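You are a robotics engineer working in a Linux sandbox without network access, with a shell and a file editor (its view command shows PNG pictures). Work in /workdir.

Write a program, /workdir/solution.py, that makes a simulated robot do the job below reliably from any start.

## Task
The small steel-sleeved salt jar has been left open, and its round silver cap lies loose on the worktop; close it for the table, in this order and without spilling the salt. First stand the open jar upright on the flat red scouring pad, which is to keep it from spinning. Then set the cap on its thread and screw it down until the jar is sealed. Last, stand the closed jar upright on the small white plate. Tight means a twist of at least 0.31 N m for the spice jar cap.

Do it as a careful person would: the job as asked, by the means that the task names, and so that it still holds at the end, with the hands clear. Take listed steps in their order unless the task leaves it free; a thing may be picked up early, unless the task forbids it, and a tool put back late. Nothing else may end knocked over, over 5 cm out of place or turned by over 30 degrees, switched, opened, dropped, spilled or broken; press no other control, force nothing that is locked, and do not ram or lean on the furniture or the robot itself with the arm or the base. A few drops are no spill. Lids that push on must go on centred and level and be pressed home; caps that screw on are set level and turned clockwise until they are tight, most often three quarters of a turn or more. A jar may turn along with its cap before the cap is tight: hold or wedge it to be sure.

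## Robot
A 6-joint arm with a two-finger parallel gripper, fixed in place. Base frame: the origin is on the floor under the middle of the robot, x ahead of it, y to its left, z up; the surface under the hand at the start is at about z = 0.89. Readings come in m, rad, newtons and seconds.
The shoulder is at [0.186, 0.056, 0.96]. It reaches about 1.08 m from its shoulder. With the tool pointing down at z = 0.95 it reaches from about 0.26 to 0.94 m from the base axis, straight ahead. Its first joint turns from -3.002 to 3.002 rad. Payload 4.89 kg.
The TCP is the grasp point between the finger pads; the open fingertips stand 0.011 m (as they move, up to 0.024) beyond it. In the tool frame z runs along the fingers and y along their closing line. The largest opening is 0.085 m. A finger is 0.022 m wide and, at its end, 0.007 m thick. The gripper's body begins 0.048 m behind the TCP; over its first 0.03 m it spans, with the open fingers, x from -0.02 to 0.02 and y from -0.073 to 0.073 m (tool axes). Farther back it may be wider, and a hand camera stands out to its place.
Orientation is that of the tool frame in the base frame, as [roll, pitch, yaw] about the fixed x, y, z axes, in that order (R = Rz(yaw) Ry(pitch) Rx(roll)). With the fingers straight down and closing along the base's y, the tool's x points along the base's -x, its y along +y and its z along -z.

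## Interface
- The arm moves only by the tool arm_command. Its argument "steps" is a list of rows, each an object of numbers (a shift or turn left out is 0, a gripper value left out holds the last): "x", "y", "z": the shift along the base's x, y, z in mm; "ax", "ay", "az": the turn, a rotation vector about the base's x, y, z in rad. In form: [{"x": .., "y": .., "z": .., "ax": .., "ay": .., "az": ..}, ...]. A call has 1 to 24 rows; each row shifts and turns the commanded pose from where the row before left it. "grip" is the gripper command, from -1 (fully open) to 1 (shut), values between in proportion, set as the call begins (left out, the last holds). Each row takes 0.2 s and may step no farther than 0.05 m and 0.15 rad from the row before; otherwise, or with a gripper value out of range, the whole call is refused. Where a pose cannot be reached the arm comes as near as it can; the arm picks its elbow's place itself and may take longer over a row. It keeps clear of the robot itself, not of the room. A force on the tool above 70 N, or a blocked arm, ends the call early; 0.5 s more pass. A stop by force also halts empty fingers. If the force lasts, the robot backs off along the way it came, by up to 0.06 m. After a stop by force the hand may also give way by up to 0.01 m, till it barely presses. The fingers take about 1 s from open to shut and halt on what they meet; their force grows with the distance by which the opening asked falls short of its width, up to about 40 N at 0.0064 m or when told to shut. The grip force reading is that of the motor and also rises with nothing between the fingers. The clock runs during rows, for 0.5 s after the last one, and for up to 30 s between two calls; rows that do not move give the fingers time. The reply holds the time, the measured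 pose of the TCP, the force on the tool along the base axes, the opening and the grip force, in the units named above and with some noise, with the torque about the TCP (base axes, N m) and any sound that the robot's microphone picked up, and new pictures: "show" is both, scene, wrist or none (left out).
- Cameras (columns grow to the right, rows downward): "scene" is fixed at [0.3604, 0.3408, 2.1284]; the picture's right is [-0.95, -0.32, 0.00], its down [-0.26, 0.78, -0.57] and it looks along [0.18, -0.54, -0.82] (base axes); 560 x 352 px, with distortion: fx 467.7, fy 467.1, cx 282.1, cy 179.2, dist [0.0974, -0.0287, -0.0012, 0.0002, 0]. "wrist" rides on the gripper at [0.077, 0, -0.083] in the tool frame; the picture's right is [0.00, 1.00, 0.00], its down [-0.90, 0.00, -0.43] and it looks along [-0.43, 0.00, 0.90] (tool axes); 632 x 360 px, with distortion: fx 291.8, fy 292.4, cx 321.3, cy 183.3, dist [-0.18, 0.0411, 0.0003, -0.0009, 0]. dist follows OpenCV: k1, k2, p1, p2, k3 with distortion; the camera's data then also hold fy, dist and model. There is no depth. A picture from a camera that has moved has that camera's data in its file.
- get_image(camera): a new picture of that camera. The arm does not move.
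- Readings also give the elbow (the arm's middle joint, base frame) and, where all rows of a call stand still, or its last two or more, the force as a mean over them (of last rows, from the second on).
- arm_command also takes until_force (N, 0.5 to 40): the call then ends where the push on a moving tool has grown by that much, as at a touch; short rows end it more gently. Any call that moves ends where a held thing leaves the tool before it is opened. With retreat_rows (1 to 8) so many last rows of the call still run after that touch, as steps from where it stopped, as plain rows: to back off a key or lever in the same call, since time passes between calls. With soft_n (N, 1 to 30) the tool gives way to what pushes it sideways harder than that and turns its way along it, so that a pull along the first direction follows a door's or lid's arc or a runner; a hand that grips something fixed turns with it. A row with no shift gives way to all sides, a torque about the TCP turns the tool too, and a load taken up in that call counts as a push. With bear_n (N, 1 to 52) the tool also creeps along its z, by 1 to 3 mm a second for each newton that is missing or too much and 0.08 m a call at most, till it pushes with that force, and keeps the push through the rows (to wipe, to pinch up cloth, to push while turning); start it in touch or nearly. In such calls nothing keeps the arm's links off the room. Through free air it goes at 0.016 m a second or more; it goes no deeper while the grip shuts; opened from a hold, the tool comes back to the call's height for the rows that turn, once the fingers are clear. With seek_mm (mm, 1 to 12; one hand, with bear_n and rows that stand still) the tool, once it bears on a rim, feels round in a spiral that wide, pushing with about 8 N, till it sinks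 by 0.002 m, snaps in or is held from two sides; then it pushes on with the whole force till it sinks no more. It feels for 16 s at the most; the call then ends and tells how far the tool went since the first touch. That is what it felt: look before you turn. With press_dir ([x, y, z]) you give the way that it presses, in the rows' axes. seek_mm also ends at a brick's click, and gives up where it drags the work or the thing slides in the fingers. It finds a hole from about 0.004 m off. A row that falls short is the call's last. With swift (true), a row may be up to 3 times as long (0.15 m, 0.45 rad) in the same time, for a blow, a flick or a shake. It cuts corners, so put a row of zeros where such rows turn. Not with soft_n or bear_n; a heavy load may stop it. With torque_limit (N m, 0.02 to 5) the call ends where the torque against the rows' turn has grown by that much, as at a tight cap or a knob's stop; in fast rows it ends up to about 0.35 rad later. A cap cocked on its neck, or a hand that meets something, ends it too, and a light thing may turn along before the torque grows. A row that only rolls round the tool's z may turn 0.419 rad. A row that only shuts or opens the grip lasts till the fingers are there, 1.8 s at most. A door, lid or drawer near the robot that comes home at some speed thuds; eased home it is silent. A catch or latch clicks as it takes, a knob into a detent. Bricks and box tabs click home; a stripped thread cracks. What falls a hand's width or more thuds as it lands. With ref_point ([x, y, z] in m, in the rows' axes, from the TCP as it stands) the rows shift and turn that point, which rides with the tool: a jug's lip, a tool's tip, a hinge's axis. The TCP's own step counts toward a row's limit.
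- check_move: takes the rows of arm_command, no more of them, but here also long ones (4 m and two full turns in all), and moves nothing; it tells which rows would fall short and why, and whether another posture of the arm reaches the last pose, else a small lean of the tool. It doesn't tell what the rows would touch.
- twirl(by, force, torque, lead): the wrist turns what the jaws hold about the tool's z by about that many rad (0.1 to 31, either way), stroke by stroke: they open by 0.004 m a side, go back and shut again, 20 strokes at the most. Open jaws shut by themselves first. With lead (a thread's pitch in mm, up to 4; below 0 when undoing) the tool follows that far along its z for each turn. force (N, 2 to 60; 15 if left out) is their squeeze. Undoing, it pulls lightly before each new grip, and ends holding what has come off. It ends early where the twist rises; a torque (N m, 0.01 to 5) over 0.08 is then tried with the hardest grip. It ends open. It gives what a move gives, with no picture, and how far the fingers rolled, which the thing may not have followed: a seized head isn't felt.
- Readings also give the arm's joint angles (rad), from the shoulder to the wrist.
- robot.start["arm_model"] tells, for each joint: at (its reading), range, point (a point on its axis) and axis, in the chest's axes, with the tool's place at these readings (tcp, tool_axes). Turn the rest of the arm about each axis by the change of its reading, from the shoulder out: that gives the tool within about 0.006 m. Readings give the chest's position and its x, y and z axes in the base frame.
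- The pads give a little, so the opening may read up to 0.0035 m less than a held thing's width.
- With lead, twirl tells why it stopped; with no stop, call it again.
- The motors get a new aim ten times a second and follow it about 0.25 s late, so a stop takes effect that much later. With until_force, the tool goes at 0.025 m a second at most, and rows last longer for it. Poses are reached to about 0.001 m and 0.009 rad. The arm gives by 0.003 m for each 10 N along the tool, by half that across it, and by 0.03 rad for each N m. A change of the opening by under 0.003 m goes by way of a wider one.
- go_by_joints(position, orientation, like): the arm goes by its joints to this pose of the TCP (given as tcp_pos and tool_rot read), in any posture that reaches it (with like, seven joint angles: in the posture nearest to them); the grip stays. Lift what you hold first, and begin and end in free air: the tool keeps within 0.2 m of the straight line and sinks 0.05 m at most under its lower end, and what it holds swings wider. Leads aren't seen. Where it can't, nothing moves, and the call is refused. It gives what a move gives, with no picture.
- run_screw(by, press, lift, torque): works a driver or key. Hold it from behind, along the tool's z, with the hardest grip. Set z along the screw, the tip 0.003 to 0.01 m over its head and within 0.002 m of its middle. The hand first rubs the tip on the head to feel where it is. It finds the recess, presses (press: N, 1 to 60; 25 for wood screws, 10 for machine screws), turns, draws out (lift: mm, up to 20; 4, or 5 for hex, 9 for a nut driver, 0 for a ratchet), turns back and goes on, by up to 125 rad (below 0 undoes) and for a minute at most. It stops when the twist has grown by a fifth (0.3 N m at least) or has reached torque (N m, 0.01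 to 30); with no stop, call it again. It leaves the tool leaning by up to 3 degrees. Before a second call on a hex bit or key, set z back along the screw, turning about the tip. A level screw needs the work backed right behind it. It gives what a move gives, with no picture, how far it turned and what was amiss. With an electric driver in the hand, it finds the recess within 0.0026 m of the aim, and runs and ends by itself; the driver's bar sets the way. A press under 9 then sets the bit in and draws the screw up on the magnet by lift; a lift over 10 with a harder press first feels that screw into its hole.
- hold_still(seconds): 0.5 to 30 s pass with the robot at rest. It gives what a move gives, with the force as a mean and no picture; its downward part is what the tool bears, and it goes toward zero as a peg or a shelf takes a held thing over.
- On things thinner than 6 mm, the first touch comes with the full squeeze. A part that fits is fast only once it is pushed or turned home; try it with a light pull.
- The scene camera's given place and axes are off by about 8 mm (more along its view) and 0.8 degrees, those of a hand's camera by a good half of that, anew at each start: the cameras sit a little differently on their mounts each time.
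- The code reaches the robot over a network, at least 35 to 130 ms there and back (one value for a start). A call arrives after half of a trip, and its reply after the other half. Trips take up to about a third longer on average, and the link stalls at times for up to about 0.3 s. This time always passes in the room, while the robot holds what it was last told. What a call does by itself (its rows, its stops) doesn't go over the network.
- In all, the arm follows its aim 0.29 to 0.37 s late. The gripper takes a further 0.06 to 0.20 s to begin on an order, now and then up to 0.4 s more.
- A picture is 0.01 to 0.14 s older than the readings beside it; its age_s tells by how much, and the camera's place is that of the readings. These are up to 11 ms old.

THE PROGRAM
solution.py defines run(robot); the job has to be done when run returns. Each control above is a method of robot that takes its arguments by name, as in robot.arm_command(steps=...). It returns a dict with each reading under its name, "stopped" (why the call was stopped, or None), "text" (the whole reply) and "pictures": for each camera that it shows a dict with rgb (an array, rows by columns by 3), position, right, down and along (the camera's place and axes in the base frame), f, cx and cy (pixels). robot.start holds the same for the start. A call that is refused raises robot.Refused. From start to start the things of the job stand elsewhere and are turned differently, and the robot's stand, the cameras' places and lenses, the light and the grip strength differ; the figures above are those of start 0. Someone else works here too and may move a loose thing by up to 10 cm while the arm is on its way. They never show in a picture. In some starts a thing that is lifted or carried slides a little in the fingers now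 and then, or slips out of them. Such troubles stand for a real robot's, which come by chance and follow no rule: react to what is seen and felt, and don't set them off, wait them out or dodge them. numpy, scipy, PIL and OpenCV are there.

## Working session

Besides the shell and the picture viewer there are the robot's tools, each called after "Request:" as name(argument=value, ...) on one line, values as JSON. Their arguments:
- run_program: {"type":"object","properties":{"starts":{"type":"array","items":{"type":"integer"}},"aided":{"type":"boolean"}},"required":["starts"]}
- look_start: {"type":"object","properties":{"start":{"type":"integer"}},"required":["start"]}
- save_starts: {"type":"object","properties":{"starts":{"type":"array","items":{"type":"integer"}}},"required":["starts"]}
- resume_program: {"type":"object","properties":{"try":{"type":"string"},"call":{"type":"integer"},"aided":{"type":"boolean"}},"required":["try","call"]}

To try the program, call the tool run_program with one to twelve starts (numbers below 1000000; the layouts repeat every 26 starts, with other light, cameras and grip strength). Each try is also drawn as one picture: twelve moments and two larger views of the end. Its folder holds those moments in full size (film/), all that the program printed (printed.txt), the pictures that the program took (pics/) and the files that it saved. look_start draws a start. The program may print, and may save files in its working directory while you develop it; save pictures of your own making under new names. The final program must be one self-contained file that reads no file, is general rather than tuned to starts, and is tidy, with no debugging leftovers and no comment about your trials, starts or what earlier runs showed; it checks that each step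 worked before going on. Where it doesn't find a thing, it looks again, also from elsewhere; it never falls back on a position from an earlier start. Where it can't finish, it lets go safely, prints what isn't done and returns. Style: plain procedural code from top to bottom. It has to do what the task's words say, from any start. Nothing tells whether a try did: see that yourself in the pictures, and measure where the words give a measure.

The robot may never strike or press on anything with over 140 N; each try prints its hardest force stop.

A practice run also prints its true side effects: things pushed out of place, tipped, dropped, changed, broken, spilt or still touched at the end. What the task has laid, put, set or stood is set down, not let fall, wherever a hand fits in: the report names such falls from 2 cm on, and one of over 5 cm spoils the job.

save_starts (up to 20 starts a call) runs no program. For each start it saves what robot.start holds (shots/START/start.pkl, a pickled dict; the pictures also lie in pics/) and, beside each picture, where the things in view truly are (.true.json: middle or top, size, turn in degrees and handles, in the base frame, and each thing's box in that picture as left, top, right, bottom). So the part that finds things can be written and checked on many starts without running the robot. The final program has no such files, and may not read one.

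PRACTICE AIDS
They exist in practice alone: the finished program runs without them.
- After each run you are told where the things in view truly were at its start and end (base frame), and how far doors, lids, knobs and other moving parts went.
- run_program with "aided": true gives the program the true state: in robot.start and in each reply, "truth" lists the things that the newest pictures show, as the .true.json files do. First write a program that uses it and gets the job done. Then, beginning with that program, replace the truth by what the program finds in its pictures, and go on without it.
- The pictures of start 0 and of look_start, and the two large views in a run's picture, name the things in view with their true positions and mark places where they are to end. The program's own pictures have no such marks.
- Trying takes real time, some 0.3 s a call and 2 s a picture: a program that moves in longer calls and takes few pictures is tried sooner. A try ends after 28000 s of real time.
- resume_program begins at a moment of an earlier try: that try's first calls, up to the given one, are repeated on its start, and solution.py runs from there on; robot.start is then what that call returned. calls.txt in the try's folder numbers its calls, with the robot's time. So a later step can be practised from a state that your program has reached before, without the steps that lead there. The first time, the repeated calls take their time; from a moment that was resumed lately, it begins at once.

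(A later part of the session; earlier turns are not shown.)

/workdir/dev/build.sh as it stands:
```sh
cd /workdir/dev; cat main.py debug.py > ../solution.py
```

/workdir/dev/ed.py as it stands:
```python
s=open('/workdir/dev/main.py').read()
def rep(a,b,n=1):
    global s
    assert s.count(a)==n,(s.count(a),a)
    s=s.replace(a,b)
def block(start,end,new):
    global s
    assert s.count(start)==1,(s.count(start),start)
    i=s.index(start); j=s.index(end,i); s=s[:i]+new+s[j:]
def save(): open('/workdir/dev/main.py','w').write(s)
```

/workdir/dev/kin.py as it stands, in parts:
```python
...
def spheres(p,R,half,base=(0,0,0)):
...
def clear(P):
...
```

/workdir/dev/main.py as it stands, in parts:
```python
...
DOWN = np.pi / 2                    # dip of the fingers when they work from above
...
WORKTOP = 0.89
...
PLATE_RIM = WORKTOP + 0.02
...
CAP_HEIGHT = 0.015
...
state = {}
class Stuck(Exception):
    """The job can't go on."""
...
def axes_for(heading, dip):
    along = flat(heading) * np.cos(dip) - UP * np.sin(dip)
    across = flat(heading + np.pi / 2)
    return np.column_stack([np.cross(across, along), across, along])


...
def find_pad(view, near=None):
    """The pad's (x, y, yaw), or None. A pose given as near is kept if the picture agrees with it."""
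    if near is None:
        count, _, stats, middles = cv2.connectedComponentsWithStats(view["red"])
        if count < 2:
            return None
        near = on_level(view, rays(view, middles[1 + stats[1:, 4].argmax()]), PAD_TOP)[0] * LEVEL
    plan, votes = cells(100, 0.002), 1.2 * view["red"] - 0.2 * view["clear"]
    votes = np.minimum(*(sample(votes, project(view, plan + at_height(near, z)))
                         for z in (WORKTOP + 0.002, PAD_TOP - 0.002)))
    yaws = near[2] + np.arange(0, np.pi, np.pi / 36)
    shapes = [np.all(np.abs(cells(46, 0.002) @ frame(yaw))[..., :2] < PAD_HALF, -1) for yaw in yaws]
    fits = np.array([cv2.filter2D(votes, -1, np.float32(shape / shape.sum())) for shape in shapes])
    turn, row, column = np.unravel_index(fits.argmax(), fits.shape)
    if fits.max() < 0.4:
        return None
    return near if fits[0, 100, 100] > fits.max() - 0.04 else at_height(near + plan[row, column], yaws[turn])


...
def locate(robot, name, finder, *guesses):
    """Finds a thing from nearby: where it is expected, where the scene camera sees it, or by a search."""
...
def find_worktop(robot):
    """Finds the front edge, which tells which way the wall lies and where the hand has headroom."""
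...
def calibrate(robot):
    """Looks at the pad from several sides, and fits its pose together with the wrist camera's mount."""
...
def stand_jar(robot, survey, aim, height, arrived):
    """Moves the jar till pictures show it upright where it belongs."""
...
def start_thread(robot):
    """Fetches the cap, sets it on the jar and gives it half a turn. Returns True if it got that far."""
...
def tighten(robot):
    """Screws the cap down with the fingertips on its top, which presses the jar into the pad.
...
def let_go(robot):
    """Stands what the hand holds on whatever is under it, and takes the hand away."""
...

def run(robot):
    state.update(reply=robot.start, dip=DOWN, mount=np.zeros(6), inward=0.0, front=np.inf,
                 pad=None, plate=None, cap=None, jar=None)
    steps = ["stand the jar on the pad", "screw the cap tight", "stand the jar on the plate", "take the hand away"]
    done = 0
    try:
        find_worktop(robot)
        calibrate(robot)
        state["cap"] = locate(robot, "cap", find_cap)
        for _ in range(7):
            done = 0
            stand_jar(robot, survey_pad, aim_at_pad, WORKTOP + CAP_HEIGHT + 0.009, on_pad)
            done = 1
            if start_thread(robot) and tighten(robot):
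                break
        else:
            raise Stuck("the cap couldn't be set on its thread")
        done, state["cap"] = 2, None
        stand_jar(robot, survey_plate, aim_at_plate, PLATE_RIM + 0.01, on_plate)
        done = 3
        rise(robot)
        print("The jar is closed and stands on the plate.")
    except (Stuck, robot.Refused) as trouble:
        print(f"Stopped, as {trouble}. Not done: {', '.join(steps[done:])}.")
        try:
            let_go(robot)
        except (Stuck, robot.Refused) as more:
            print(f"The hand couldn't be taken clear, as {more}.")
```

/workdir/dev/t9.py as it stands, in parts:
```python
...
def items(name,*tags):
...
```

```bash
cd /workdir; sed -n 118,139p runs/020_start19/log.txt | cut -c1-170; grep -E 'T (jar|cap)' runs/020_start19/log.txt | tail -22;  grep -B14 -m1 'start_thread' runs/020_start20/log.txt | cut -c1-170; grep -A12 -m1 'start_thread' runs/020_start20/log.txt | cut -c1-170
```

```text
103.3 take_cap.m n17 | 0.5389 -0.1790 1.0491 | 1.548 1.579 | F -0.1 0.5 0.7 Tz -0.01 w 0.0665 g 0.0 q7 -2.168 
  pic 28 take_cap wrist
     find CAP 0.5401 -0.1796 0.8900 fit 0.66
105.1 take_cap.m n4 | 0.5420 -0.1805 0.9552 | 1.557 1.569 | F 0.2 0.0 0.6 Tz 0.01 w 0.0665 g 0.0 q7 -2.182 
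  pic 29 take_cap wrist
     find CAP 0.5399 -0.1796 0.8900 fit 0.66
108.2 take_cap.m n4 | 0.5384 -0.1810 0.9141 | 1.548 1.568 | F -0.4 -0.5 -1.0 Tz -0.01 w 0.0665 g 0.0 q7 -2.176 
109.3 take_cap.m n2 | 0.5390 -0.1789 0.9144 | 1.557 1.570 | F 0.4 0.1 -0.5 Tz -0.02 w 0.0665 g 0.1 q7 -2.183 
110.4 take_cap.m n2 | 0.5399 -0.1793 0.9133 | 1.548 1.576 | F -0.1 0.0 0.1 Tz 0.01 w 0.0665 g 0.1 q7 -2.168 
112.5 take_cap.g n1 | 0.5399 -0.1793 0.9135 | 1.548 1.576 | F -0.3 -0.2 0.0 Tz -0.03 w 0.0502 g 35.6 q7 -2.168 
113.7 bring_cap.m n2 | 0.5398 -0.1793 0.9333 | 1.550 1.569 | F 0.2 -0.8 -0.1 Tz -0.02 w 0.0502 g 36.1 q7 -2.173 
114.8 bring_cap.m n2 | 0.5241 -0.1935 0.9341 | 1.550 1.567 | F 0.5 -0.1 -1.0 Tz 0.02 w 0.0502 g 35.5 q7 -2.215 
116.7 bring_cap.m n6 | 0.5242 -0.1917 1.0331 | 1.548 1.569 | F 0.0 -0.7 -0.3 Tz -0.02 w 0.0502 g 35.9 q7 -2.211 
118.4 bring_cap.m n5 | 0.3930 -0.2507 1.0350 | 1.550 1.578 | F -0.5 0.7 -0.2 Tz 0.01 w 0.0502 g 35.9 q7 -2.52 
    T cap 0.393 -0.252 1.019 -90.0 0
  pic 30 bring_cap wrist
     find MOUTH 0.3927 -0.3020 0.8990 fit 0.88
     find_held CAP -0.0003 -0.0000 -0.0245 fit 0.63
120.3 bring_cap.m n4 | 0.3927 -0.3020 1.0359 | 1.550 1.573 | F 0.5 0.2 -0.9 Tz 0.01 w 0.0498 g 33.4 q7 -2.588 
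121.4 bring_cap.m n2 | 0.3926 -0.3016 1.0309 | 1.550 1.573 | F 0.1 0.3 -0.6 Tz -0.01 w 0.0498 g 33.5 q7 -2.588 
123.4 start_thread.t n14 | 0.3920 -0.3012 1.0238 | 1.550 1.573 | F 0.4 1.1 0.5 Tz 0.03 w 0.0498 g 33.6 q7 -2.59 stopped in row 7: the force on the tool changed by as much
128.9 start_thread n24 | 0.3922 -0.3021 1.0207 | -1.547 1.569 | F -0.9 -0.5 7.2 Tz 0.02 w 0.0498 g 33.8 q7 0.508 
    T jar 0.393 -0.302 0.947 67.0 0
    T cap 0.393 -0.252 1.019 -90.0 0
    T jar 0.392 -0.302 0.947 59.0 0
    T cap 0.392 -0.302 1.004 102.0 0
    T jar 0.394 -0.306 0.947 57.0 0
    T cap 0.394 -0.306 1.003 10.0 0
    T jar 0.395 -0.306 0.968 57.0 0
    T cap 0.395 -0.306 1.024 10.0 0
    T jar 0.418 -0.365 0.966 61.0 0
    T cap 0.418 -0.365 1.022 14.0 0
    T jar 0.440 -0.421 0.970 80.0 0
    T cap 0.440 -0.421 1.026 33.0 0
    T jar 0.463 -0.478 0.967 108.0 0
    T cap 0.463 -0.479 1.023 61.0 0
    T jar 0.486 -0.536 0.967 106.0 0
    T cap 0.486 -0.536 1.023 59.0 0
    T jar 0.510 -0.590 0.968 105.0 1
    T cap 0.510 -0.590 1.024 58.0 1
    T jar 0.531 -0.650 0.967 104.0 0
    T cap 0.531 -0.650 1.023 57.0 0
    T jar 0.530 -0.650 0.944 104.0 0
    T cap 0.530 -0.650 1.000 57.0 0
114.5 take_cap.m n2 | 0.5900 -0.0786 0.9139 | 1.577 1.574 | F 0.1 -0.6 0.6 Tz -0.02 w 0.0659 g 0.1 q7 -1.974 
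115.7 take_cap.m n2 | 0.5902 -0.0807 0.9141 | 1.568 1.569 | F 0.1 0.9 0.0 Tz 0.01 w 0.0659 g 0.1 q7 -1.972 
117.7 take_cap.g n1 | 0.5902 -0.0806 0.9143 | 1.568 1.569 | F -0.8 -0.7 0.2 Tz -0.01 w 0.0505 g 24.6 q7 -1.972 
118.8 bring_cap.m n2 | 0.5874 -0.0801 0.9355 | 1.568 1.568 | F 0.2 -0.7 -0.9 Tz 0.0 w 0.0505 g 24.1 q7 -1.972 
120.3 bring_cap.m n4 | 0.5463 -0.1282 0.9336 | 1.568 1.575 | F 0.6 -0.2 -0.4 Tz 0.02 w 0.0505 g 24.6 q7 -2.093 
122.2 bring_cap.m n6 | 0.5400 -0.1298 1.0358 | 1.568 1.569 | F -1.2 -0.2 -0.1 Tz 0.03 w 0.05 g 24.0 q7 -2.103 
124.0 bring_cap.m n5 | 0.4244 -0.1934 1.0362 | 1.568 1.569 | F 0.7 -1.0 -0.4 Tz 0.06 w 0.05 g 24.3 q7 -2.386 
125.1 bring_cap.m n2 | 0.4234 -0.1968 1.0344 | 1.576 1.576 | F -0.2 0.0 -0.2 Tz 0.01 w 0.05 g 23.9 q7 -2.402 
    T cap 0.424 -0.196 1.018 -82.0 0
  pic 31 bring_cap wrist
     find MOUTH 0.4236 -0.2466 0.8990 fit 0.85
     find_held CAP 0.0008 0.0000 -0.0228 fit 0.65
127.1 bring_cap.m n4 | 0.4242 -0.2475 1.0336 | 1.568 1.569 | F 1.2 -0.4 -0.1 Tz 0.02 w 0.05 g 24.4 q7 -2.473 
128.2 bring_cap.m n2 | 0.4234 -0.2479 1.0284 | 1.568 1.569 | F 1.0 -0.2 -0.6 Tz 0.02 w 0.05 g 24.4 q7 -2.477 
130.2 start_thread.t n14 | 0.4231 -0.2484 1.0214 | 1.568 1.569 | F 0.2 0.2 0.2 Tz 0.02 w 0.05 g 23.7 q7 -2.478 stopped in row 7: the force on the tool changed by as much 
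130.2 start_thread.t n14 | 0.4231 -0.2484 1.0214 | 1.568 1.569 | F 0.2 0.2 0.2 Tz 0.02 w 0.05 g 23.7 q7 -2.478 stopped in row 7: the force on the tool changed by as much 
135.8 start_thread n24 | 0.4231 -0.2468 1.0184 | -1.527 1.564 | F -0.3 0.5 7.0 Tz 0.07 w 0.05 g 24.0 q7 0.623 
137.6 start_thread.g n1 | 0.4231 -0.2469 1.0187 | -1.531 1.564 | F -0.8 0.9 -0.1 Tz 0.01 w 0.0659 g 0.0 q7 0.627 
138.9 tighten.m n3 | 0.4236 -0.2458 1.0510 | -1.530 1.578 | F -0.2 0.8 -1.4 Tz 0.03 w 0.0659 g 0.0 q7 0.623 
140.1 tighten.m n2 | 0.4232 -0.2472 1.0538 | -1.529 1.571 | F 0.2 0.3 0.4 Tz 0.04 w 0.0659 g 0.2 q7 0.62 
145.6 tighten.m n24 | 0.4225 -0.2473 1.0534 | 1.268 1.567 | F -0.2 -0.2 -0.3 Tz 0.02 w 0.0656 g 0.0 q7 -2.178 
146.5 tighten.m n1 | 0.4224 -0.2472 1.0536 | 1.266 1.567 | F -0.1 0.3 0.7 Tz 0.0 w 0.066 g 0.0 q7 -2.176 
    T jar 0.423 -0.248 0.947 149.0 0
    T cap 0.423 -0.248 1.004 100.0 0
  pic 32 tighten wrist
     find CAP 0.4236 -0.2476 0.9960 fit 0.80
148.6 tighten.g n1 | 0.4224 -0.2472 1.0536 | 1.266 1.567 | F 0.4 -0.5 0.2 Tz 0.0 w 0.0296 g 0.1 q7 -2.176 
149.9 tighten.m n3 | 0.4238 -0.2473 1.0405 | 1.275 1.576 | F 0.0 1.1 -0.4 Tz -0.02 w 0.0296 g 0.1 q7 -2.178 
```

```bash
cd /workdir; cat dev/kin.py; ls dev; ls shots | head -40
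```

```text
import numpy as np
from lib import tool_axes
B=np.array([0.06,0,0.96])
def ik(p,R,base=(0,0,0)):
    """returns joint points; base=(x,y,yaw) of robot in world"""
    c,s=np.cos(base[2]),np.sin(base[2])
    O=np.array([base[0]+0.06*c,base[1]+0.06*s,0.96])
    z=R[:,2]; w2=p-0.242*z
    d=w2-O; r=np.hypot(d[0],d[1])
    if r<0.134: return None
    q1=np.arctan2(d[1],d[0])-np.arcsin(0.134/r)
    u=np.array([np.cos(q1),np.sin(q1),0]); n=np.array([-u[1],u[0],0])
    a=np.cross(z,n); a/=np.linalg.norm(a)       # wrist-2 axis, outward for tool down
    w1=w2-0.1*a; f=w1-0.127*n
    x,h=(f-O)@u,f[2]-O[2]; D=np.hypot(x,h)
    ce=(D*D-0.425**2-0.392**2)/(2*0.425*0.392)
    if abs(ce)>1: return None
    q4=np.arccos(ce); al=np.arctan2(h,x)+np.arctan2(0.392*np.sin(q4),0.425+0.392*ce)
    e=O+0.425*(np.cos(al)*u+np.sin(al)*np.array([0,0,1]))+0.007*n
    q2=np.pi/2-al
    pa=np.arctan2(a[2],a@u); q5=pa+q2+q4
    q6=np.arccos(np.clip(z@n,-1,1))
    return dict(q=np.array([q1-base[2],q2,q4,q5,q6]),e=e,f=f,w1=w1,w2=w2,a=a,n=n,z=z)
def seg(a,b,r,k=6): return [(*(a+(b-a)*t),r) for t in np.linspace(0,1,k)]
def spheres(p,R,half,base=(0,0,0)):
    K=ik(p,R,base)
    if K is None: return None,None
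    n,a,z=K['n'],K['a'],K['z']
    P={'fore':seg(K['e'],K['f'],0.04,14),'w1':seg(K['f']-0.02*n,K['w1'],0.043),'w2':seg(K['w1']-0.02*a,K['w2'],0.043),'w3':seg(K['w2']-0.02*z,p-0.1*z,0.042,10)}
    T=lambda x,y,zz:p+R@np.array([x,y,zz])
    dz=np.sqrt(0.0575**2-(0.037-(0.0427-half))**2)-0.044
    g=[]
    for sg in(-1,1):
        for x in(-0.007,0,0.007):
            g+=seg(T(x,sg*(half+0.004),0.007+dz),T(x,sg*(half+0.007),-0.024+dz),0.004)
        for x in(-0.008,0,0.008):
            g+=seg(T(x,sg*(half+0.008),-0.031+dz),T(x,sg*(half+0.0255),-0.04+dz),0.006,4)
            g+=seg(T(x,sg*(half+0.0255),-0.04+dz),T(x,sg*0.062,-0.084),0.006)
    P['fing']=g
    P['cam']=[(*T(0.08,0,-0.092),0.024)]
    P['box']=[(*T(-0.045,0,-0.10),0.022)]
    return {k:np.array(v) for k,v in P.items()},K
OBS={'pcorn':(0.933,-0.183,0.026,0.89,1.001),'pmill':(0.94,-0.238,0.03,0.89,1.08),'smill':(0.94,-0.307,0.03,0.89,1.08),
'ppot':(0.93,0.025,0.035,0.89,0.935),'spot':(0.81,0.06,0.035,0.89,0.935),'mug':(0.636,0.052,0.04,0.89,0.985),'mugh':(0.612,0.115,0.012,0.9,0.975),'tumb':(0.75,0.18,0.04,0.89,0.982),'jug':(0.9,0.19,0.06,0.89,1.035),'bowl':(0.64,0.27,0.065,0.89,0.952)}
def plank(name,x,y,w,t,z0):
    for i,s in enumerate(np.linspace(-(w-t)/2,(w-t)/2,5)):
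        OBS[f'{name}{i}']=(x+s*np.cos(np.radians(-38)),y+s*np.sin(np.radians(-38)),t/2,z0,1.46)
plank('wt',0.796,-0.244,0.116,0.008,1.187); plank('nt',0.794,-0.199,0.062,0.009,1.201); plank('ws',0.795,-0.295,0.055,0.007,1.117); plank('ss',0.796,-0.151,0.058,0.016,1.192); plank('la',0.793,-0.114,0.076,0.034,1.199)
OBS['scr']=(0.786,-0.332,0.021,1.27,1.46); OBS['cg']=(0.785,-0.434,0.06,1.26,1.46); OBS['rg']=(0.79,-0.55,0.06,1.1,1.46)
ON=list(OBS); OA=np.array([OBS[k] for k in ON])
def clear(P):
    best=(9,None,None)
    for k,S in P.items():
        dr=np.hypot(S[:,None,0]-OA[None,:,0],S[:,None,1]-OA[None,:,1])-OA[None,:,2]
        dz=np.maximum(OA[None,:,3]-S[:,None,2],S[:,None,2]-OA[None,:,4])
        d=np.where((dr>0)&(dz>0),np.hypot(dr,dz),np.maximum(dr,dz))-S[:,None,3]
        i=np.unravel_index(d.argmin(),d.shape)
        if d[i]<best[0]: best=(d[i],k,ON[i[1]])
        t=(S[:,2]-S[:,3]).min()-0.89
        if t<best[0]: best=(t,k,'top')
    return best
if __name__=='__main__':
    print(ik(np.array([0.9072,-0.0894,0.9544]),tool_axes(-0.1,np.radians(35.7)))['q'])
    jars=[(0.948,-0.114,0,-0.05),(0.969,-0.105,-0.05,0),(0.937,-0.096,0,0),(0.894,-0.107,0,0.05),(0.961,-0.059,-0.05,-0.05),(0.869,-0.097,0,0),(0.876,-0.058,0,0.05),(0.906,-0.061,-0.05,0)]
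    for dip,zz in((36,0.962),(42,0.966),(48,0.968)):
      print('dip',dip)
      for x,y,bx,by in jars:
        row=[]
        for h in(0,-10,-20,-30,-40,-50):
            R=tool_axes(np.radians(h),np.radians(dip)); u=np.array([np.cos(np.radians(h)),np.sin(np.radians(h)),0])
            w=(9,0,0)
            for back,up,half in((0,0,0.032),(0.02,0,0.032),(0.04,0.01,0.032),(0.08,0.02,0.032),(0,0.015,0.026),(0.05,0.02,0.026)):
                P,K=spheres(np.array([x,y,zz+up])-(back+0.003)*u,R,half,(bx,by,0))
                w=min(w,clear(P) if P else (-1,'ik','ik'))
            row.append(f'{w[0]*1000:4.0f} {w[1]:4s}/{w[2]:5s}')
        print(x,y,' | '.join(row))
aid1.py
aid2.py
build.sh
cam.py
debug.py
ds.py
e1.py
e2.py
e3.py
e4.py
e5.py
e6.py
e7.py
ed.py
fa.npy
h.py
kin.py
lg.sh
lib.py
list.py
m0.jpg
m12.jpg
m18.jpg
m24.jpg
m6.jpg
main.py
main_v1.py
main_v2.py
mk.py
mkexp.py
mont.py
mounts.pkl
o2.txt
pf.py
rm.py
sum.py
t1.py
t10.py
t11.py
t12.py
t2.py
t3.py
t4.py
t5.py
t6.py
t7.py
t8.py
t9.py
u1.pkl
u1.py
u2.py
u3.py
u4.py
vis.py
world.py
z.jpg
z2.jpg
z_cap.jpg
z_plate.jpg
zoom.py
0
1
10
11
12
13
14
15
16
17
18
19
2
20
21
22
23
24
25
3
4
5
6
7
8
9
```

```bash
cd /workdir/dev; cat > clr.py <<'E'
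import sys,glob,numpy as np
from kin import *
import main as M
for d in sorted(glob.glob(f'/workdir/runs/{sys.argv[1]}_start*'),key=lambda s:int(s.split('start')[-1])):
    s=int(d.split('start')[-1])
    if s%26==7: continue
    L=open(d+'/log.txt').read().split('\n'); cap=None; P=[]
    for l in L:
        p=l.split()
        if not p: continue
        if p[0]=='T' and p[1]=='cap' and cap is None: cap=np.array([float(p[2]),float(p[3]),0])
        if p[0]=='find' and p[1]=='CAP' and p[2]!='None' and cap is None: cap=np.array([float(p[2]),float(p[3]),0])
        if p[0][0].isdigit() and '|' in l:
            q=l.split('|'); P.append((p[1],np.array(list(map(float,q[1].split()+q[2].split()))),float(l.split(' w ')[1].split()[0])))
    sh=np.round((np.array([0.54,-0.13,0])-cap)/0.05)*0.05
    best={}
    for (n0,a,w0),(n1,b,w1) in zip(P,P[1:]):
        for t in np.linspace(0.2,1,5):
            x=a+(b-a)*t
            S,K=spheres(x[:3]+sh,M.axes_for(x[3],x[4]),w1/2,(sh[0],sh[1],0))
            if S is None: continue
            c=clear(S)
            if c[2]=='top' and c[1]=='fing': continue
            k=(n1.split('.')[0],c[1],c[2])
            best[k]=min(best.get(k,9),c[0])
    print(s,' | '.join(f"{1000*v:.0f} {'/'.join(k)}" for k,v in sorted(best.items(),key=lambda kv:kv[1])[:4] if v<0.03))
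E
python3 clr.py 020; python3 clr.py 015
```

```text
9 15 take_jar/fing/pcorn | 16 take_jar/w2/mug | 17 carry/fing/pcorn | 27 carry/w2/mug
14 10 take_jar/w2/mug | 14 carry/w2/mug | 27 carry/box/rg | 28 set_down/box/rg
15 5 take_jar/w2/mug | 9 carry/w2/mug | 26 tighten/box/wt0
16 14 take_jar/w2/mug | 18 carry/w2/mug | 29 carry/fing/pcorn
17 11 back_off/w2/mug | 11 take_jar/w2/mug | 15 carry/w2/mug | 20 back_off/box/la0
18 10 take_jar/w2/mug | 14 carry/w2/mug
19 14 take_jar/w2/mug | 18 carry/w2/mug
20 14 carry/w3/la0 | 21 take_jar/fing/pcorn | 26 carry/fing/pcorn | 29 take_jar/w2/mug
21 19 take_jar/w2/mug | 22 carry/w2/mug | 29 tighten/box/la0
22 21 take_jar/fing/pcorn | 24 take_jar/w2/mug | 29 carry/w2/mug | 29 carry/fing/pcorn
23 23 take_jar/w2/mug | 26 carry/w2/mug
24 1 take_jar/w2/mug | 5 carry/w2/mug | 14 take_jar/cam/mug | 25 carry/cam/mug
2 22 take_jar/w2/mug | 24 carry/w2/mug
3 19 take_jar/w2/mug | 22 carry/w2/mug
4 -0 bring_cap/w2/wt0 | 5 tighten/w2/wt0 | 5 start_thread/w2/wt0 | 5 press_and_turn/w3/wt0
5 16 take_jar/w2/mug | 18 carry/w2/mug
6 21 take_jar/w2/mug | 23 carry/w2/mug
8 3 carry/box/rg | 4 set_down/box/rg | 6 take_jar/fing/pcorn | 12 carry/fing/pcorn
9 -1 take_jar/fing/pcorn | 2 back_off/fing/pcorn | 18 carry/fing/pcorn | 19 take_jar/w2/mug
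10 5 bring_cap/w2/cg | 5 tighten/w2/cg | 5 press_and_turn/w2/cg | 5 start_thread/w2/cg
11 17 take_jar/fing/ppot | 24 tighten/box/wt0 | 25 carry/w3/la0 | 28 carry/fing/ppot
12 22 take_jar/w2/mug | 23 tighten/box/wt0 | 25 carry/w2/mug
13 
```

```bash
cd /workdir/dev; python3 - <<'E'
from ed import *
import ed
rep('''    if fits.max() < 0.4:
        return None
    return near''','''    if fits.max() < 0.25:
        return None
    return near''')
block('def run(robot):','            print(f"The hand couldn','''def run(robot):
    state.update(reply=robot.start, dip=DOWN, mount=np.zeros(6), inward=0.0, front=np.inf,
                 pad=None, plate=None, cap=None, jar=None)
    steps = ["stand the jar on the pad", "screw the cap tight", "stand the jar on the plate"]
    done = 0
    try:
        find_worktop(robot)
        calibrate(robot)
        state["cap"] = locate(robot, "cap", find_cap)
        for _ in range(7):
            done = 0
            stand_jar(robot, survey_pad, aim_at_pad, WORKTOP + CAP_HEIGHT + 0.009, on_pad)
            done = 1
            if start_thread(robot) and tighten(robot):
                break
        else:
            raise Stuck("the cap couldn't be set on its thread")
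        done, state["cap"] = 2, None
        stand_jar(robot, survey_plate, aim_at_plate, PLATE_RIM + 0.01, on_plate)
        print("The jar is closed and stands on the plate.")
    except (Stuck, robot.Refused) as trouble:
        print(f"Stopped, as {trouble}. Not done: {', '.join(steps[done:])}.")
    try:
        let_go(robot)
    except (Stuck, robot.Refused) as trouble:
        print(f"The hand couldn't be taken clear, as {trouble}.")
@@''')
ed.s=ed.s[:ed.s.index('@@')]
save()
E
tail -28 main.py; sh build.sh; python3 sum.py 015 | cut -c1-260
```

```text
def run(robot):
    state.update(reply=robot.start, dip=DOWN, mount=np.zeros(6), inward=0.0, front=np.inf,
                 pad=None, plate=None, cap=None, jar=None)
    steps = ["stand the jar on the pad", "screw the cap tight", "stand the jar on the plate"]
    done = 0
    try:
        find_worktop(robot)
        calibrate(robot)
        state["cap"] = locate(robot, "cap", find_cap)
        for _ in range(7):
            done = 0
            stand_jar(robot, survey_pad, aim_at_pad, WORKTOP + CAP_HEIGHT + 0.009, on_pad)
            done = 1
            if start_thread(robot) and tighten(robot):
                break
        else:
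            raise Stuck("the cap couldn't be set on its thread")
        done, state["cap"] = 2, None
        stand_jar(robot, survey_plate, aim_at_plate, PLATE_RIM + 0.01, on_plate)
        print("The jar is closed and stands on the plate.")
    except (Stuck, robot.Refused) as trouble:
        print(f"Stopped, as {trouble}. Not done: {', '.join(steps[done:])}.")
    try:
        let_go(robot)
    except (Stuck, robot.Refused) as trouble:
        print(f"The hand couldn't be taken clear, as {trouble}.")
015_start2 t=179.7 pics=39 ang=261.0 Gj slid13@13 slid7@14 slid13@17 slid8@18 Gc TQ17 TQ3 Gj slid13@33 slid9@35 slid13@36 slid8@37
015_start3 t=172.3 pics=44 ang=262.0 Gj slid10@15 Gc TQ17 TQ3 Gj slid9@36
015_start4 t=164.1 pics=40 ang=261.0 Gj slid9@13 Gc TQ17 TQ3 Gj slid7@32
015_start5 t=167.5 pics=36 ang=259.0 Gj slid8@13 Gc TQ17 TQ3 Gj slid8@32
015_start6 t=188.4 pics=54 ang=261.0 Gj slid8@13 Gc TQ18 TQ3 Gj jar-tilt8@32 cap-tilt8@32 slid21@32 slid16@33
    >> Stopped, as the place for the jar wasn't found again. Not done: stand the jar on the plate.
015_start7 t=148.8 pics=35 ang=258.0 Gj slid8@13 Gc TQ16 TQ3 Gj slid8@31
015_start8 t=152.8 pics=36 ang=255.0 Gj slid8@13 slid12@17 Gc TQ17 TQ3 Gj slid6@33
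015_start9 t=534.4 pics=147 ang=445.0 Gj slid7@15 Gc TQ17 TQ3 Gj slid9@37 [165.3 carry.m stopped in row 13: the held thing left the tool; the command] jar-tilt91@39 cap-tilt91@39
    >> Stopped, as the salt jar wasn't found standing upright. Not done: stand the jar on the plate.
015_start10 t=154.4 pics=36 ang=259.0 Gj slid9@13 Gc TQ17 TQ3 Gj slid8@33
015_start11 t=161.8 pics=35 ang=258.0 Gj slid8@13 Gc TQ18 TQ3 Gj slid7@30
015_start12 t=150.4 pics=34 ang=259.0 Gj slid7@13 Gc TQ17 TQ3 Gj slid8@30 slid15@33
015_start13 t=213.2 pics=53 ang=261.0 Gj slid8@13 Gc TQ17 TQ3 Gj slid11@31
    >> Stopped, as the place for the jar wasn't found again. Not done: stand the jar on the plate.
```

Request:
run_program(starts=[42,26,27,28,29,30,31,32,33,34,36,39], aided=true)

```text
start 42: the program ran to its end; ended at 190 s after 126 calls; force stops 0; side effects: none; picture: runs/021_start42/film.png
truly, at the start (base frame, m): rock salt jar middle [0.894, -0.157, 0.938], turned 19.0 degrees; scouring pad middle [0.752, -0.236, 0.895], turned -54.0 degrees; side plate middle [0.389, -0.616, 0.9], turned -178.0 degrees; cereal bowl middle [0.64, 0.22, 0.921], turned -90.0 degrees; mug middle [0.63, 0.02, 0.937], turned 110.0 degrees; kitchen scale tare button middle [0.604, 0.355, 0.909], slid to -0.0 (shut 0.0, open 0.002)
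truly, at the end (base frame, m): rock salt jar middle [0.391, -0.617, 0.944], turned -26.0 degrees; scouring pad middle [0.753, -0.241, 0.895], turned -55.0 degrees; side plate middle [0.389, -0.616, 0.9], turned -178.0 degrees; spice jar cap middle [0.391, -0.617, 1.0], turned 68.0 degrees
truly, parts that move: kitchen scale tare button slides from 0 (shut) to 2 (open) mm: -0 at the start, -0 to -0 on the way, -0 at the end; pepper mill head turns from 0 (shut) to 360 (open) degrees: 0 at the start, 0 to 0 on the way, 0 at the end; sesame mill head turns from 0 (shut) to 360 (open) degrees: -0 at the start, -0 to -0 on the way, -0 at the end; cutlery drawer slides from 0 (shut) to 420 (open) mm: 0 at the start, 0 to 0 on the way, 0 at the end
The jar is closed and stands on the plate.

start 26: the program ran to its end; ended at 202 s after 130 calls; force stops 0; side effects: none; picture: runs/021_start26/film.png
truly, at the start (base frame, m): rock salt jar middle [0.947, -0.09, 0.938], turned 13.0 degrees; scouring pad middle [0.709, -0.354, 0.895], turned 23.0 degrees; side plate middle [0.442, -0.584, 0.9], turned 27.0 degrees; spice jar cap middle [0.59, -0.13, 0.897], turned -90.0 degrees; mug middle [0.68, 0.07, 0.937], turned 110.0 degrees; ladle middle [0.843, -0.114, 1.326], turned -38.0 degrees; serving spoon middle [0.846, -0.151, 1.323], turned -38.0 degrees; narrow turner middle [0.844, -0.199, 1.327], turned -38.0 degrees; wide turner middle [0.846, -0.244, 1.32], turned -38.0 degrees
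truly, at the end (base frame, m): rock salt jar middle [0.442, -0.585, 0.944], turned -17.0 degrees; scouring pad middle [0.709, -0.355, 0.895], turned 23.0 degrees; side plate middle [0.442, -0.584, 0.9], turned 27.0 degrees; spice jar cap middle [0.442, -0.585, 1.0], turned -2.0 degrees
truly, parts that move: sesame mill head turns from 0 (shut) to 360 (open) degrees: -0 at the start, -0 to -0 on the way, -0 at the end; pepper mill head turns from 0 (shut) to 360 (open) degrees: 0 at the start, 0 to 0 on the way, 0 at the end; cutlery drawer slides from 0 (shut) to 420 (open) mm: 0 at the start, 0 to 0 on the way, 0 at the end
The jar is closed and stands on the plate.

start 27: the program ran to its end; ended at 195 s after 124 calls; force stops 0; side effects: none; picture: runs/021_start27/film.png
truly, at the start (base frame, m): rock salt jar middle [0.907, -0.091, 0.938], turned 92.0 degrees; scouring pad middle [0.598, -0.296, 0.895], turned 175.0 degrees; side plate middle [0.414, -0.532, 0.9], turned -15.0 degrees
truly, at the end (base frame, m): rock salt jar middle [0.413, -0.531, 0.944], turned 44.0 degrees; scouring pad middle [0.599, -0.297, 0.895], turned 174.0 degrees; side plate middle [0.414, -0.532, 0.9], turned -15.0 degrees; spice jar cap middle [0.413, -0.531, 1.0], turned 139.0 degrees
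truly, parts that move: pepper mill head turns from 0 (shut) to 360 (open) degrees: 0 at the start, 0 to 0 on the way, 0 at the end; sesame mill head turns from 0 (shut) to 360 (open) degrees: -0 at the start, -0 to -0 on the way, -0 at the end
The jar is closed and stands on the plate.

start 28: the program ran to its end; ended at 199 s after 128 calls; force stops 0; side effects: none; picture: runs/021_start28/film.png
truly, at the start (base frame, m): rock salt jar middle [0.948, -0.014, 0.938], turned 104.0 degrees; scouring pad middle [0.461, -0.149, 0.895], turned -67.0 degrees; side plate middle [0.673, -0.383, 0.9], turned -122.0 degrees; mug middle [0.68, 0.12, 0.937], turned 110.0 degrees; cereal bowl middle [0.69, 0.32, 0.921], turned -90.0 degrees
truly, at the end (base frame, m): rock salt jar middle [0.672, -0.383, 0.944], turned 59.0 degrees; scouring pad middle [0.462, -0.153, 0.895], turned -67.0 degrees; side plate middle [0.673, -0.383, 0.9], turned -122.0 degrees; spice jar cap middle [0.672, -0.383, 1.0], turned -65.0 degrees; wooden spatula middle [0.845, -0.245, 1.285], turned -38.0 degrees; wide turner middle [0.846, -0.194, 1.32], turned -38.0 degrees; mug middle [0.68, 0.12, 0.937], turned 110.0 degrees; palm scrubber middle [0.836, -0.282, 1.36], turned -150.0 degrees
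truly, parts that move: pepper mill head turns from 0 (shut) to 360 (open) degrees: 0 at the start, 0 to 0 on the way, 0 at the end; sesame mill head turns from 0 (shut) to 360 (open) degrees: -0 at the start, -0 to -0 on the way, -0 at the end; strip light switch turns from -5 (shut) to 5 (open) degrees: 5 at the start, 5 to 5 on the way, 5 at the end; cutlery drawer slides from 0 (shut) to 420 (open) mm: 0 at the start, 0 to 0 on the way, 0 at the end
The jar is closed and stands on the plate.

start 29: the program ran to its end; ended at 211 s after 135 calls; force stops 0; side effects: none; picture: runs/021_start29/film.png
truly, at the start (base frame, m): rock salt jar middle [0.936, -0.07, 0.938], turned -100.0 degrees; scouring pad middle [0.441, -0.284, 0.895], turned 91.0 degrees; side plate middle [0.767, -0.571, 0.9], turned -150.0 degrees
truly, at the end (base frame, m): rock salt jar middle [0.768, -0.57, 0.944], turned -126.0 degrees; scouring pad middle [0.444, -0.287, 0.895], turned 91.0 degrees; side plate middle [0.767, -0.571, 0.9], turned -150.0 degrees; spice jar cap middle [0.768, -0.57, 1.0], turned 66.0 degrees; rubber glove middle [0.84, -0.55, 1.285], its own corners [[0.772, -0.511, 1.217], [0.775, -0.53, 1.226], [0.899, -0.584, 1.149], [0.875, -0.558, 1.449]], 15% lying open; wooden spatula middle [0.845, -0.295, 1.285], turned -38.0 degrees; rubber glove middle [0.862, -0.537, 1.285], its own corners [[0.796, -0.494, 1.217], [0.827, -0.529, 1.448], [0.926, -0.562, 1.149], [0.905, -0.544, 1.234]], 16% lying open; cotton glove middle [0.835, -0.434, 1.342], its own corners [[0.781, -0.384, 1.339], [0.797, -0.415, 1.267], [0.872, -0.476, 1.265], [0.861, -0.447, 1.436]], 22% lying open; palm scrubber middle [0.854, -0.363, 1.352], turned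 -150.0 degrees; palm scrubber middle [0.836, -0.332, 1.36], turned -150.0 degrees; wide turner middle [0.846, -0.244, 1.32], turned -38.0 degrees; cotton glove middle [0.867, -0.43, 1.342], its own corners [[0.83, -0.388, 1.265], [0.841, -0.417, 1.436], [0.921, -0.48, 1.339], [0.905, -0.449, 1.267]], 23% lying open; slotted wooden block middle [0.98, -0.475, 0.985], turned -90.0 degrees; sesame mill head middle [0.99, -0.307, 1.053], turned to -0.0 degrees (shut 0.0, open 360.0); narrow turner middle [0.844, -0.199, 1.327], turned -38.0 degrees; sesame mill middle [0.99, -0.307, 0.959], turned -90.0 degrees
truly, parts that move: pepper mill head turns from 0 (shut) to 360 (open) degrees: 0 at the start, 0 to 0 on the way, 0 at the end; sesame mill head turns from 0 (shut) to 360 (open) degrees: -0 at the start, -0 to -0 on the way, -0 at the end; small tongs arm turns from 0 (shut) to 3 (open) degrees: -0 at the start, -0 to -0 on the way, -0 at the end
The jar is closed and stands on the plate.

start 30: the program ran to its end; ended at 212 s after 148 calls; force stops 0; side effects: none; picture: runs/021_start30/film.png
truly, at the start (base frame, m): rock salt jar middle [0.908, -0.046, 0.938], turned -65.0 degrees; scouring pad middle [0.75, -0.185, 0.895], turned 165.0 degrees; side plate middle [0.429, -0.462, 0.9], turned 128.0 degrees; narrow turner middle [0.794, -0.149, 1.327], turned -38.0 degrees; serving spoon middle [0.796, -0.101, 1.323], turned -38.0 degrees; wide turner middle [0.796, -0.194, 1.32], turned -38.0 degrees; ladle middle [0.793, -0.064, 1.326], turned -38.0 degrees; wooden spatula middle [0.795, -0.245, 1.285], turned -38.0 degrees; spice jar cap middle [0.54, -0.08, 0.897], turned -90.0 degrees; palm scrubber middle [0.786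, -0.282, 1.36], turned -150.0 degrees; palm scrubber middle [0.804, -0.313, 1.352], turned -150.0 degrees; cotton glove middle [0.785, -0.384, 1.342], its own corners [[0.731, -0.334, 1.339], [0.747, -0.365, 1.267], [0.822, -0.426, 1.265], [0.811, -0.397, 1.436]], 22% lying open; mug middle [0.63, 0.12, 0.937], turned 110.0 degrees; cotton glove middle [0.817, -0.38, 1.342], its own corners [[0.78, -0.338, 1.265], [0.791, -0.367, 1.436], [0.871, -0.43, 1.339], [0.855, -0.399, 1.267]], 23% lying open
truly, at the end (base frame, m): rock salt jar middle [0.429, -0.465, 0.944], turned -129.0 degrees; scouring pad middle [0.75, -0.189, 0.895], turned 166.0 degrees; side plate middle [0.429, -0.462, 0.9], turned 128.0 degrees; spice jar cap middle [0.429, -0.465, 1.0], turned -47.0 degrees
truly, parts that move: pepper mill head turns from 0 (shut) to 360 (open) degrees: 0 at the start, 0 to 0 on the way, 0 at the end; sesame mill head turns from 0 (shut) to 360 (open) degrees: -0 at the start, -0 to -0 on the way, -0 at the end; cutlery drawer slides from 0 (shut) to 420 (open) mm: 0 at the start, 0 to 0 on the way, 0 at the end
The jar is closed and stands on the plate.

start 31: the program ran to its end; ended at 217 s after 128 calls; force stops 0; side effects: none; picture: runs/021_start31/film.png
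truly, at the start (base frame, m): rock salt jar middle [0.885, -0.143, 0.938], turned -58.0 degrees; scouring pad middle [0.421, -0.315, 0.895], turned 70.0 degrees; side plate middle [0.597, -0.613, 0.9], turned -107.0 degrees; spice jar cap middle [0.54, -0.18, 0.897], turned -90.0 degrees; wooden spatula middle [0.795, -0.345, 1.285], turned -38.0 degrees; wide turner middle [0.796, -0.294, 1.32], turned -38.0 degrees; palm scrubber middle [0.786, -0.382, 1.36], turned -150.0 degrees; narrow turner middle [0.794, -0.249, 1.327], turned -38.0 degrees; palm scrubber middle [0.804, -0.413, 1.352], turned -150.0 degrees; cotton glove middle [0.785, -0.484, 1.342], its own corners [[0.731, -0.434, 1.339], [0.747, -0.465, 1.267], [0.822, -0.526, 1.265], [0.811, -0.497, 1.436]], 22% lying open; serving spoon middle [0.796, -0.201, 1.323], turned -38.0 degrees; ladle middle [0.793, -0.164, 1.326], turned -38.0 degrees; cotton glove middle [0.817, -0.48, 1.342], its own corners [[0.78, -0.438, 1.265], [0.791, -0.467, 1.436], [0.871, -0.53, 1.339], [0.855, -0.499, 1.267]], 23% lying open; rubber glove middle [0.79, -0.6, 1.285], its own corners [[0.722, -0.561, 1.217], [0.725, -0.58, 1.226], [0.848, -0.634, 1.149], [0.825, -0.608, 1.449]], 15% lying open
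truly, at the end (base frame, m): rock salt jar middle [0.595, -0.612, 0.944], turned -103.0 degrees; scouring pad middle [0.422, -0.317, 0.895], turned 69.0 degrees; side plate middle [0.597, -0.613, 0.9], turned -107.0 degrees; spice jar cap middle [0.595, -0.612, 1.0], turned -90.0 degrees; wooden spatula middle [0.795, -0.345, 1.285], turned -38.0 degrees; rubber glove middle [0.79, -0.6, 1.285], its own corners [[0.722, -0.561, 1.217], [0.725, -0.58, 1.226], [0.848, -0.634, 1.149], [0.825, -0.608, 1.449]], 15% lying open; cotton glove middle [0.785, -0.484, 1.342], its own corners [[0.731, -0.434, 1.339], [0.747, -0.465, 1.267], [0.822, -0.526, 1.265], [0.811, -0.497, 1.436]], 22% lying open; palm scrubber middle [0.786, -0.382, 1.36], turned -150.0 degrees; wide turner middle [0.796, -0.294, 1.32], turned -38.0 degrees; rubber glove middle [0.812, -0.587, 1.285], its own corners [[0.746, -0.544, 1.217], [0.777, -0.579, 1.448], [0.876, -0.612, 1.149], [0.855, -0.594, 1.234]], 16% lying open; palm scrubber middle [0.804, -0.413, 1.352], turned -150.0 degrees
truly, parts that move: pepper mill head turns from 0 (shut) to 360 (open) degrees: 0 at the start, 0 to 0 on the way, 0 at the end; sesame mill head turns from 0 (shut) to 360 (open) degrees: -0 at the start, -0 to -0 on the way, -0 at the end; small tongs arm turns from 0 (shut) to 3 (open) degrees: -0 at the start, -0 to -0 on the way, -0 at the end
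The jar is closed and stands on the plate.

start 32: the program ran to its end; ended at 213 s after 134 calls; force stops 0; side effects: none; picture: runs/021_start32/film.png
truly, at the start (base frame, m): rock salt jar middle [0.936, -0.148, 0.938], turned -80.0 degrees; scouring pad middle [0.456, -0.321, 0.895], turned -8.0 degrees; side plate middle [0.515, -0.575, 0.9], turned 107.0 degrees; spice jar cap middle [0.59, -0.18, 0.897], turned -90.0 degrees
truly, at the end (base frame, m): rock salt jar middle [0.514, -0.576, 0.944], turned -127.0 degrees; scouring pad middle [0.455, -0.323, 0.895], turned -8.0 degrees; side plate middle [0.515, -0.575, 0.9], turned 107.0 degrees; spice jar cap middle [0.514, -0.576, 1.0], turned 42.0 degrees
truly, parts that move: kitchen scale tare button slides from 0 (shut) to 2 (open) mm: -0 at the start, -0 to -0 on the way, -0 at the end; pepper mill head turns from 0 (shut) to 360 (open) degrees: 0 at the start, 0 to 0 on the way, 0 at the end; sesame mill head turns from 0 (shut) to 360 (open) degrees: -0 at the start, -0 to -0 on the way, -0 at the end
The jar is closed and stands on the plate.

start 33: the program ran to its end; ended at 205 s after 130 calls; force stops 0; side effects: none; picture: runs/021_start33/film.png
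truly, at the start (base frame, m): rock salt jar middle [0.689, -0.674, 0.938], turned 101.0 degrees; scouring pad middle [0.309, -0.556, 0.895], turned 73.0 degrees; side plate middle [0.176, -0.876, 0.9], turned -21.0 degrees; palm scrubber middle [0.392, -0.72, 1.36], turned 165.0 degrees; wooden spatula middle [0.424, -0.7, 1.285], turned -83.0 degrees; wide turner middle [0.461, -0.665, 1.32], turned -83.0 degrees; palm scrubber middle [0.383, -0.754, 1.352], turned 165.0 degrees; cotton glove middle [0.319, -0.791, 1.342], its own corners [[0.316, -0.718, 1.339], [0.305, -0.751, 1.267], [0.316, -0.847, 1.265], [0.328, -0.819, 1.436]], 22% lying open; narrow turner middle [0.492, -0.632, 1.327], turned -83.0 degrees; serving spoon middle [0.527, -0.599, 1.323], turned -83.0 degrees; cotton glove middle [0.344, -0.811, 1.342], its own corners [[0.348, -0.755, 1.265], [0.335, -0.783, 1.436], [0.347, -0.885, 1.339], [0.358, -0.851, 1.267]], 23% lying open; ladle middle [0.551, -0.571, 1.326], turned -83.0 degrees; rubber glove middle [0.241, -0.877, 1.285], its own corners [[0.22, -0.801, 1.217], [0.209, -0.817, 1.226], [0.258, -0.942, 1.149], [0.26, -0.907, 1.449]], 15% lying open; rubber glove middle [0.266, -0.883, 1.285], its own corners [[0.249, -0.806, 1.217], [0.246, -0.853, 1.448], [0.293, -0.945, 1.149], [0.291, -0.918, 1.234]], 16% lying open; spice jar cap middle [0.361, -0.403, 0.897], turned -135.0 degrees
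truly, at the end (base frame, m): rock salt jar middle [0.176, -0.876, 0.944], turned 61.0 degrees; scouring pad middle [0.307, -0.56, 0.895], turned 73.0 degrees; side plate middle [0.176, -0.876, 0.9], turned -21.0 degrees; spice jar cap middle [0.176, -0.876, 1.0], turned 99.0 degrees; rubber glove middle [0.241, -0.877, 1.285], its own corners [[0.22, -0.801, 1.217], [0.209, -0.817, 1.226], [0.258, -0.942, 1.149], [0.26, -0.907, 1.449]], 15% lying open; rubber glove middle [0.266, -0.883, 1.285], its own corners [[0.249, -0.806, 1.217], [0.246, -0.853, 1.448], [0.293, -0.945, 1.149], [0.291, -0.918, 1.234]], 16% lying open; wooden spatula middle [0.424, -0.7, 1.285], turned -83.0 degrees; cotton glove middle [0.319, -0.791, 1.342], its own corners [[0.316, -0.718, 1.339], [0.305, -0.751, 1.267], [0.316, -0.847, 1.265], [0.328, -0.819, 1.436]], 22% lying open; palm scrubber middle [0.383, -0.754, 1.352], turned 165.0 degrees; palm scrubber middle [0.392, -0.72, 1.36], turned 165.0 degrees; slotted wooden block middle [0.392, -0.923, 0.985], turned -135.0 degrees; cotton glove middle [0.344, -0.811, 1.342], its own corners [[0.348, -0.755, 1.265], [0.335, -0.783, 1.436], [0.347, -0.885, 1.339], [0.358, -0.851, 1.267]], 23% lying open; wide turner middle [0.461, -0.665, 1.32], turned -83.0 degrees; sesame mill head middle [0.519, -0.811, 1.053], turned to -0.0 degrees (shut 0.0, open 360.0); sesame mill middle [0.519, -0.811, 0.959], turned -135.0 degrees; narrow turner middle [0.492, -0.632, 1.327], turned -83.0 degrees
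truly, parts that move: pepper mill head turns from 0 (shut) to 360 (open) degrees: 0 at the start, 0 to 0 on the way, 0 at the end; sesame mill head turns from 0 (shut) to 360 (open) degrees: -0 at the start, -0 to -0 on the way, -0 at the end; small tongs arm turns from 0 (shut) to 3 (open) degrees: -0 at the start, -0 to -0 on the way, -0 at the end
The jar is closed and stands on the plate.

start 34: the program ran to its end; ended at 187 s after 122 calls; force stops 0; side effects: none; picture: runs/021_start34/film.png
truly, at the start (base frame, m): rock salt jar middle [0.948, -0.064, 0.938], turned -92.0 degrees; scouring pad middle [0.648, -0.337, 0.895], turned -23.0 degrees; side plate middle [0.746, -0.551, 0.9], turned -59.0 degrees; mug middle [0.63, 0.12, 0.937], turned 110.0 degrees; cereal bowl middle [0.64, 0.32, 0.921], turned -90.0 degrees
truly, at the end (base frame, m): rock salt jar middle [0.747, -0.552, 0.944], turned -110.0 degrees; scouring pad middle [0.65, -0.338, 0.895], turned -23.0 degrees; side plate middle [0.746, -0.551, 0.9], turned -59.0 degrees; spice jar cap middle [0.747, -0.552, 1.0], turned 0.0 degrees; rubber glove middle [0.79, -0.499, 1.285], its own corners [[0.722, -0.461, 1.217], [0.725, -0.48, 1.226], [0.849, -0.534, 1.149], [0.825, -0.507, 1.449]], 15% lying open; rubber glove middle [0.812, -0.486, 1.285], its own corners [[0.746, -0.444, 1.217], [0.777, -0.479, 1.448], [0.876, -0.511, 1.149], [0.855, -0.493, 1.234]], 16% lying open; wooden spatula middle [0.795, -0.245, 1.285], turned -38.0 degrees; cotton glove middle [0.785, -0.384, 1.342], its own corners [[0.731, -0.334, 1.339], [0.747, -0.365, 1.267], [0.822, -0.426, 1.265], [0.811, -0.397, 1.436]], 22% lying open; palm scrubber middle [0.804, -0.313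, 1.352], turned -150.0 degrees; slotted wooden block middle [0.93, -0.425, 0.985], turned -90.0 degrees; palm scrubber middle [0.786, -0.282, 1.36], turned -150.0 degrees; cotton glove middle [0.817, -0.38, 1.342], its own corners [[0.78, -0.338, 1.265], [0.791, -0.367, 1.436], [0.871, -0.43, 1.339], [0.855, -0.399, 1.267]], 23% lying open; wide turner middle [0.796, -0.194, 1.32], turned -38.0 degrees; sesame mill head middle [0.94, -0.256, 1.053], turned to -0.0 degrees (shut 0.0, open 360.0); sesame mill middle [0.94, -0.256, 0.959], turned -90.0 degrees; small tongs middle [0.938, -0.629, 1.021], turned -90.0 degrees
truly, parts that move: sesame mill head turns from 0 (shut) to 360 (open) degrees: -0 at the start, -0 to -0 on the way, -0 at the end; pepper mill head turns from 0 (shut) to 360 (open) degrees: 0 at the start, 0 to 0 on the way, 0 at the end; cutlery drawer slides from 0 (shut) to 420 (open) mm: 0 at the start, 0 to 0 on the way, 0 at the end; small tongs arm turns from 0 (shut) to 3 (open) degrees: -0 at the start, -0 to -0 on the way, -0 at the end; long tongs arm turns from 0 (shut) to 4 (open) degrees: -0 at the start, -0 to -0 on the way, -0 at the end
The jar is closed and stands on the plate.

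start 36: the program ran to its end; ended at 189 s after 123 calls; force stops 0; side effects: none; picture: runs/021_start36/film.png
truly, at the start (base frame, m): rock salt jar middle [0.937, -0.096, 0.938], turned 133.0 degrees; scouring pad middle [0.724, -0.427, 0.895], turned -17.0 degrees; side plate middle [0.481, -0.491, 0.9], turned 21.0 degrees; ladle middle [0.793, -0.114, 1.326], turned -38.0 degrees; mug middle [0.63, 0.07, 0.937], turned 110.0 degrees; serving spoon middle [0.796, -0.151, 1.323], turned -38.0 degrees; spice jar cap middle [0.54, -0.13, 0.897], turned -90.0 degrees; narrow turner middle [0.794, -0.199, 1.327], turned -38.0 degrees; wide turner middle [0.796, -0.244, 1.32], turned -38.0 degrees; wooden spatula middle [0.795, -0.295, 1.285], turned -38.0 degrees; sesame pinch pot middle [0.81, 0.06, 0.913], turned -90.0 degrees; tumbler middle [0.75, 0.18, 0.936], turned -90.0 degrees; palm scrubber middle [0.786, -0.332, 1.36], turned -150.0 degrees; cereal bowl middle [0.64, 0.27, 0.921], turned -90.0 degrees; palm scrubber middle [0.804, -0.363, 1.352], turned -150.0 degrees; spice jar cap middle [0.933, -0.183, 0.994], turned -90.0 degrees
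truly, at the end (base frame, m): rock salt jar middle [0.485, -0.488, 0.944], turned 92.0 degrees; scouring pad middle [0.723, -0.434, 0.895], turned -17.0 degrees; side plate middle [0.481, -0.491, 0.9], turned 21.0 degrees; spice jar cap middle [0.485, -0.488, 1.0], turned -17.0 degrees
truly, parts that move: sesame mill head turns from 0 (shut) to 360 (open) degrees: -0 at the start, -0 to -0 on the way, -0 at the end; pepper mill head turns from 0 (shut) to 360 (open) degrees: 0 at the start, 0 to 0 on the way, 0 at the end; cutlery drawer slides from 0 (shut) to 420 (open) mm: 0 at the start, 0 to 0 on the way, 0 at the end
The jar is closed and stands on the plate.

start 39: the program ran to its end; ended at 189 s after 124 calls; force stops 0; side effects: none; picture: runs/021_start39/film.png
truly, at the start (base frame, m): rock salt jar middle [0.885, -0.038, 0.938], turned -91.0 degrees; scouring pad middle [0.556, -0.188, 0.895], turned 175.0 degrees; side plate middle [0.489, -0.469, 0.9], turned -172.0 degrees
truly, at the end (base frame, m): rock salt jar middle [0.488, -0.467, 0.944], turned -117.0 degrees; scouring pad middle [0.556, -0.189, 0.895], turned 174.0 degrees; side plate middle [0.489, -0.469, 0.9], turned -172.0 degrees; spice jar cap middle [0.488, -0.467, 1.0], turned -148.0 degrees
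truly, parts that move: pepper mill head turns from 0 (shut) to 360 (open) degrees: 0 at the start, 0 to 0 on the way, 0 at the end; sesame mill head turns from 0 (shut) to 360 (open) degrees: -0 at the start, -0 to -0 on the way, -0 at the end
The jar is closed and stands on the plate.
```

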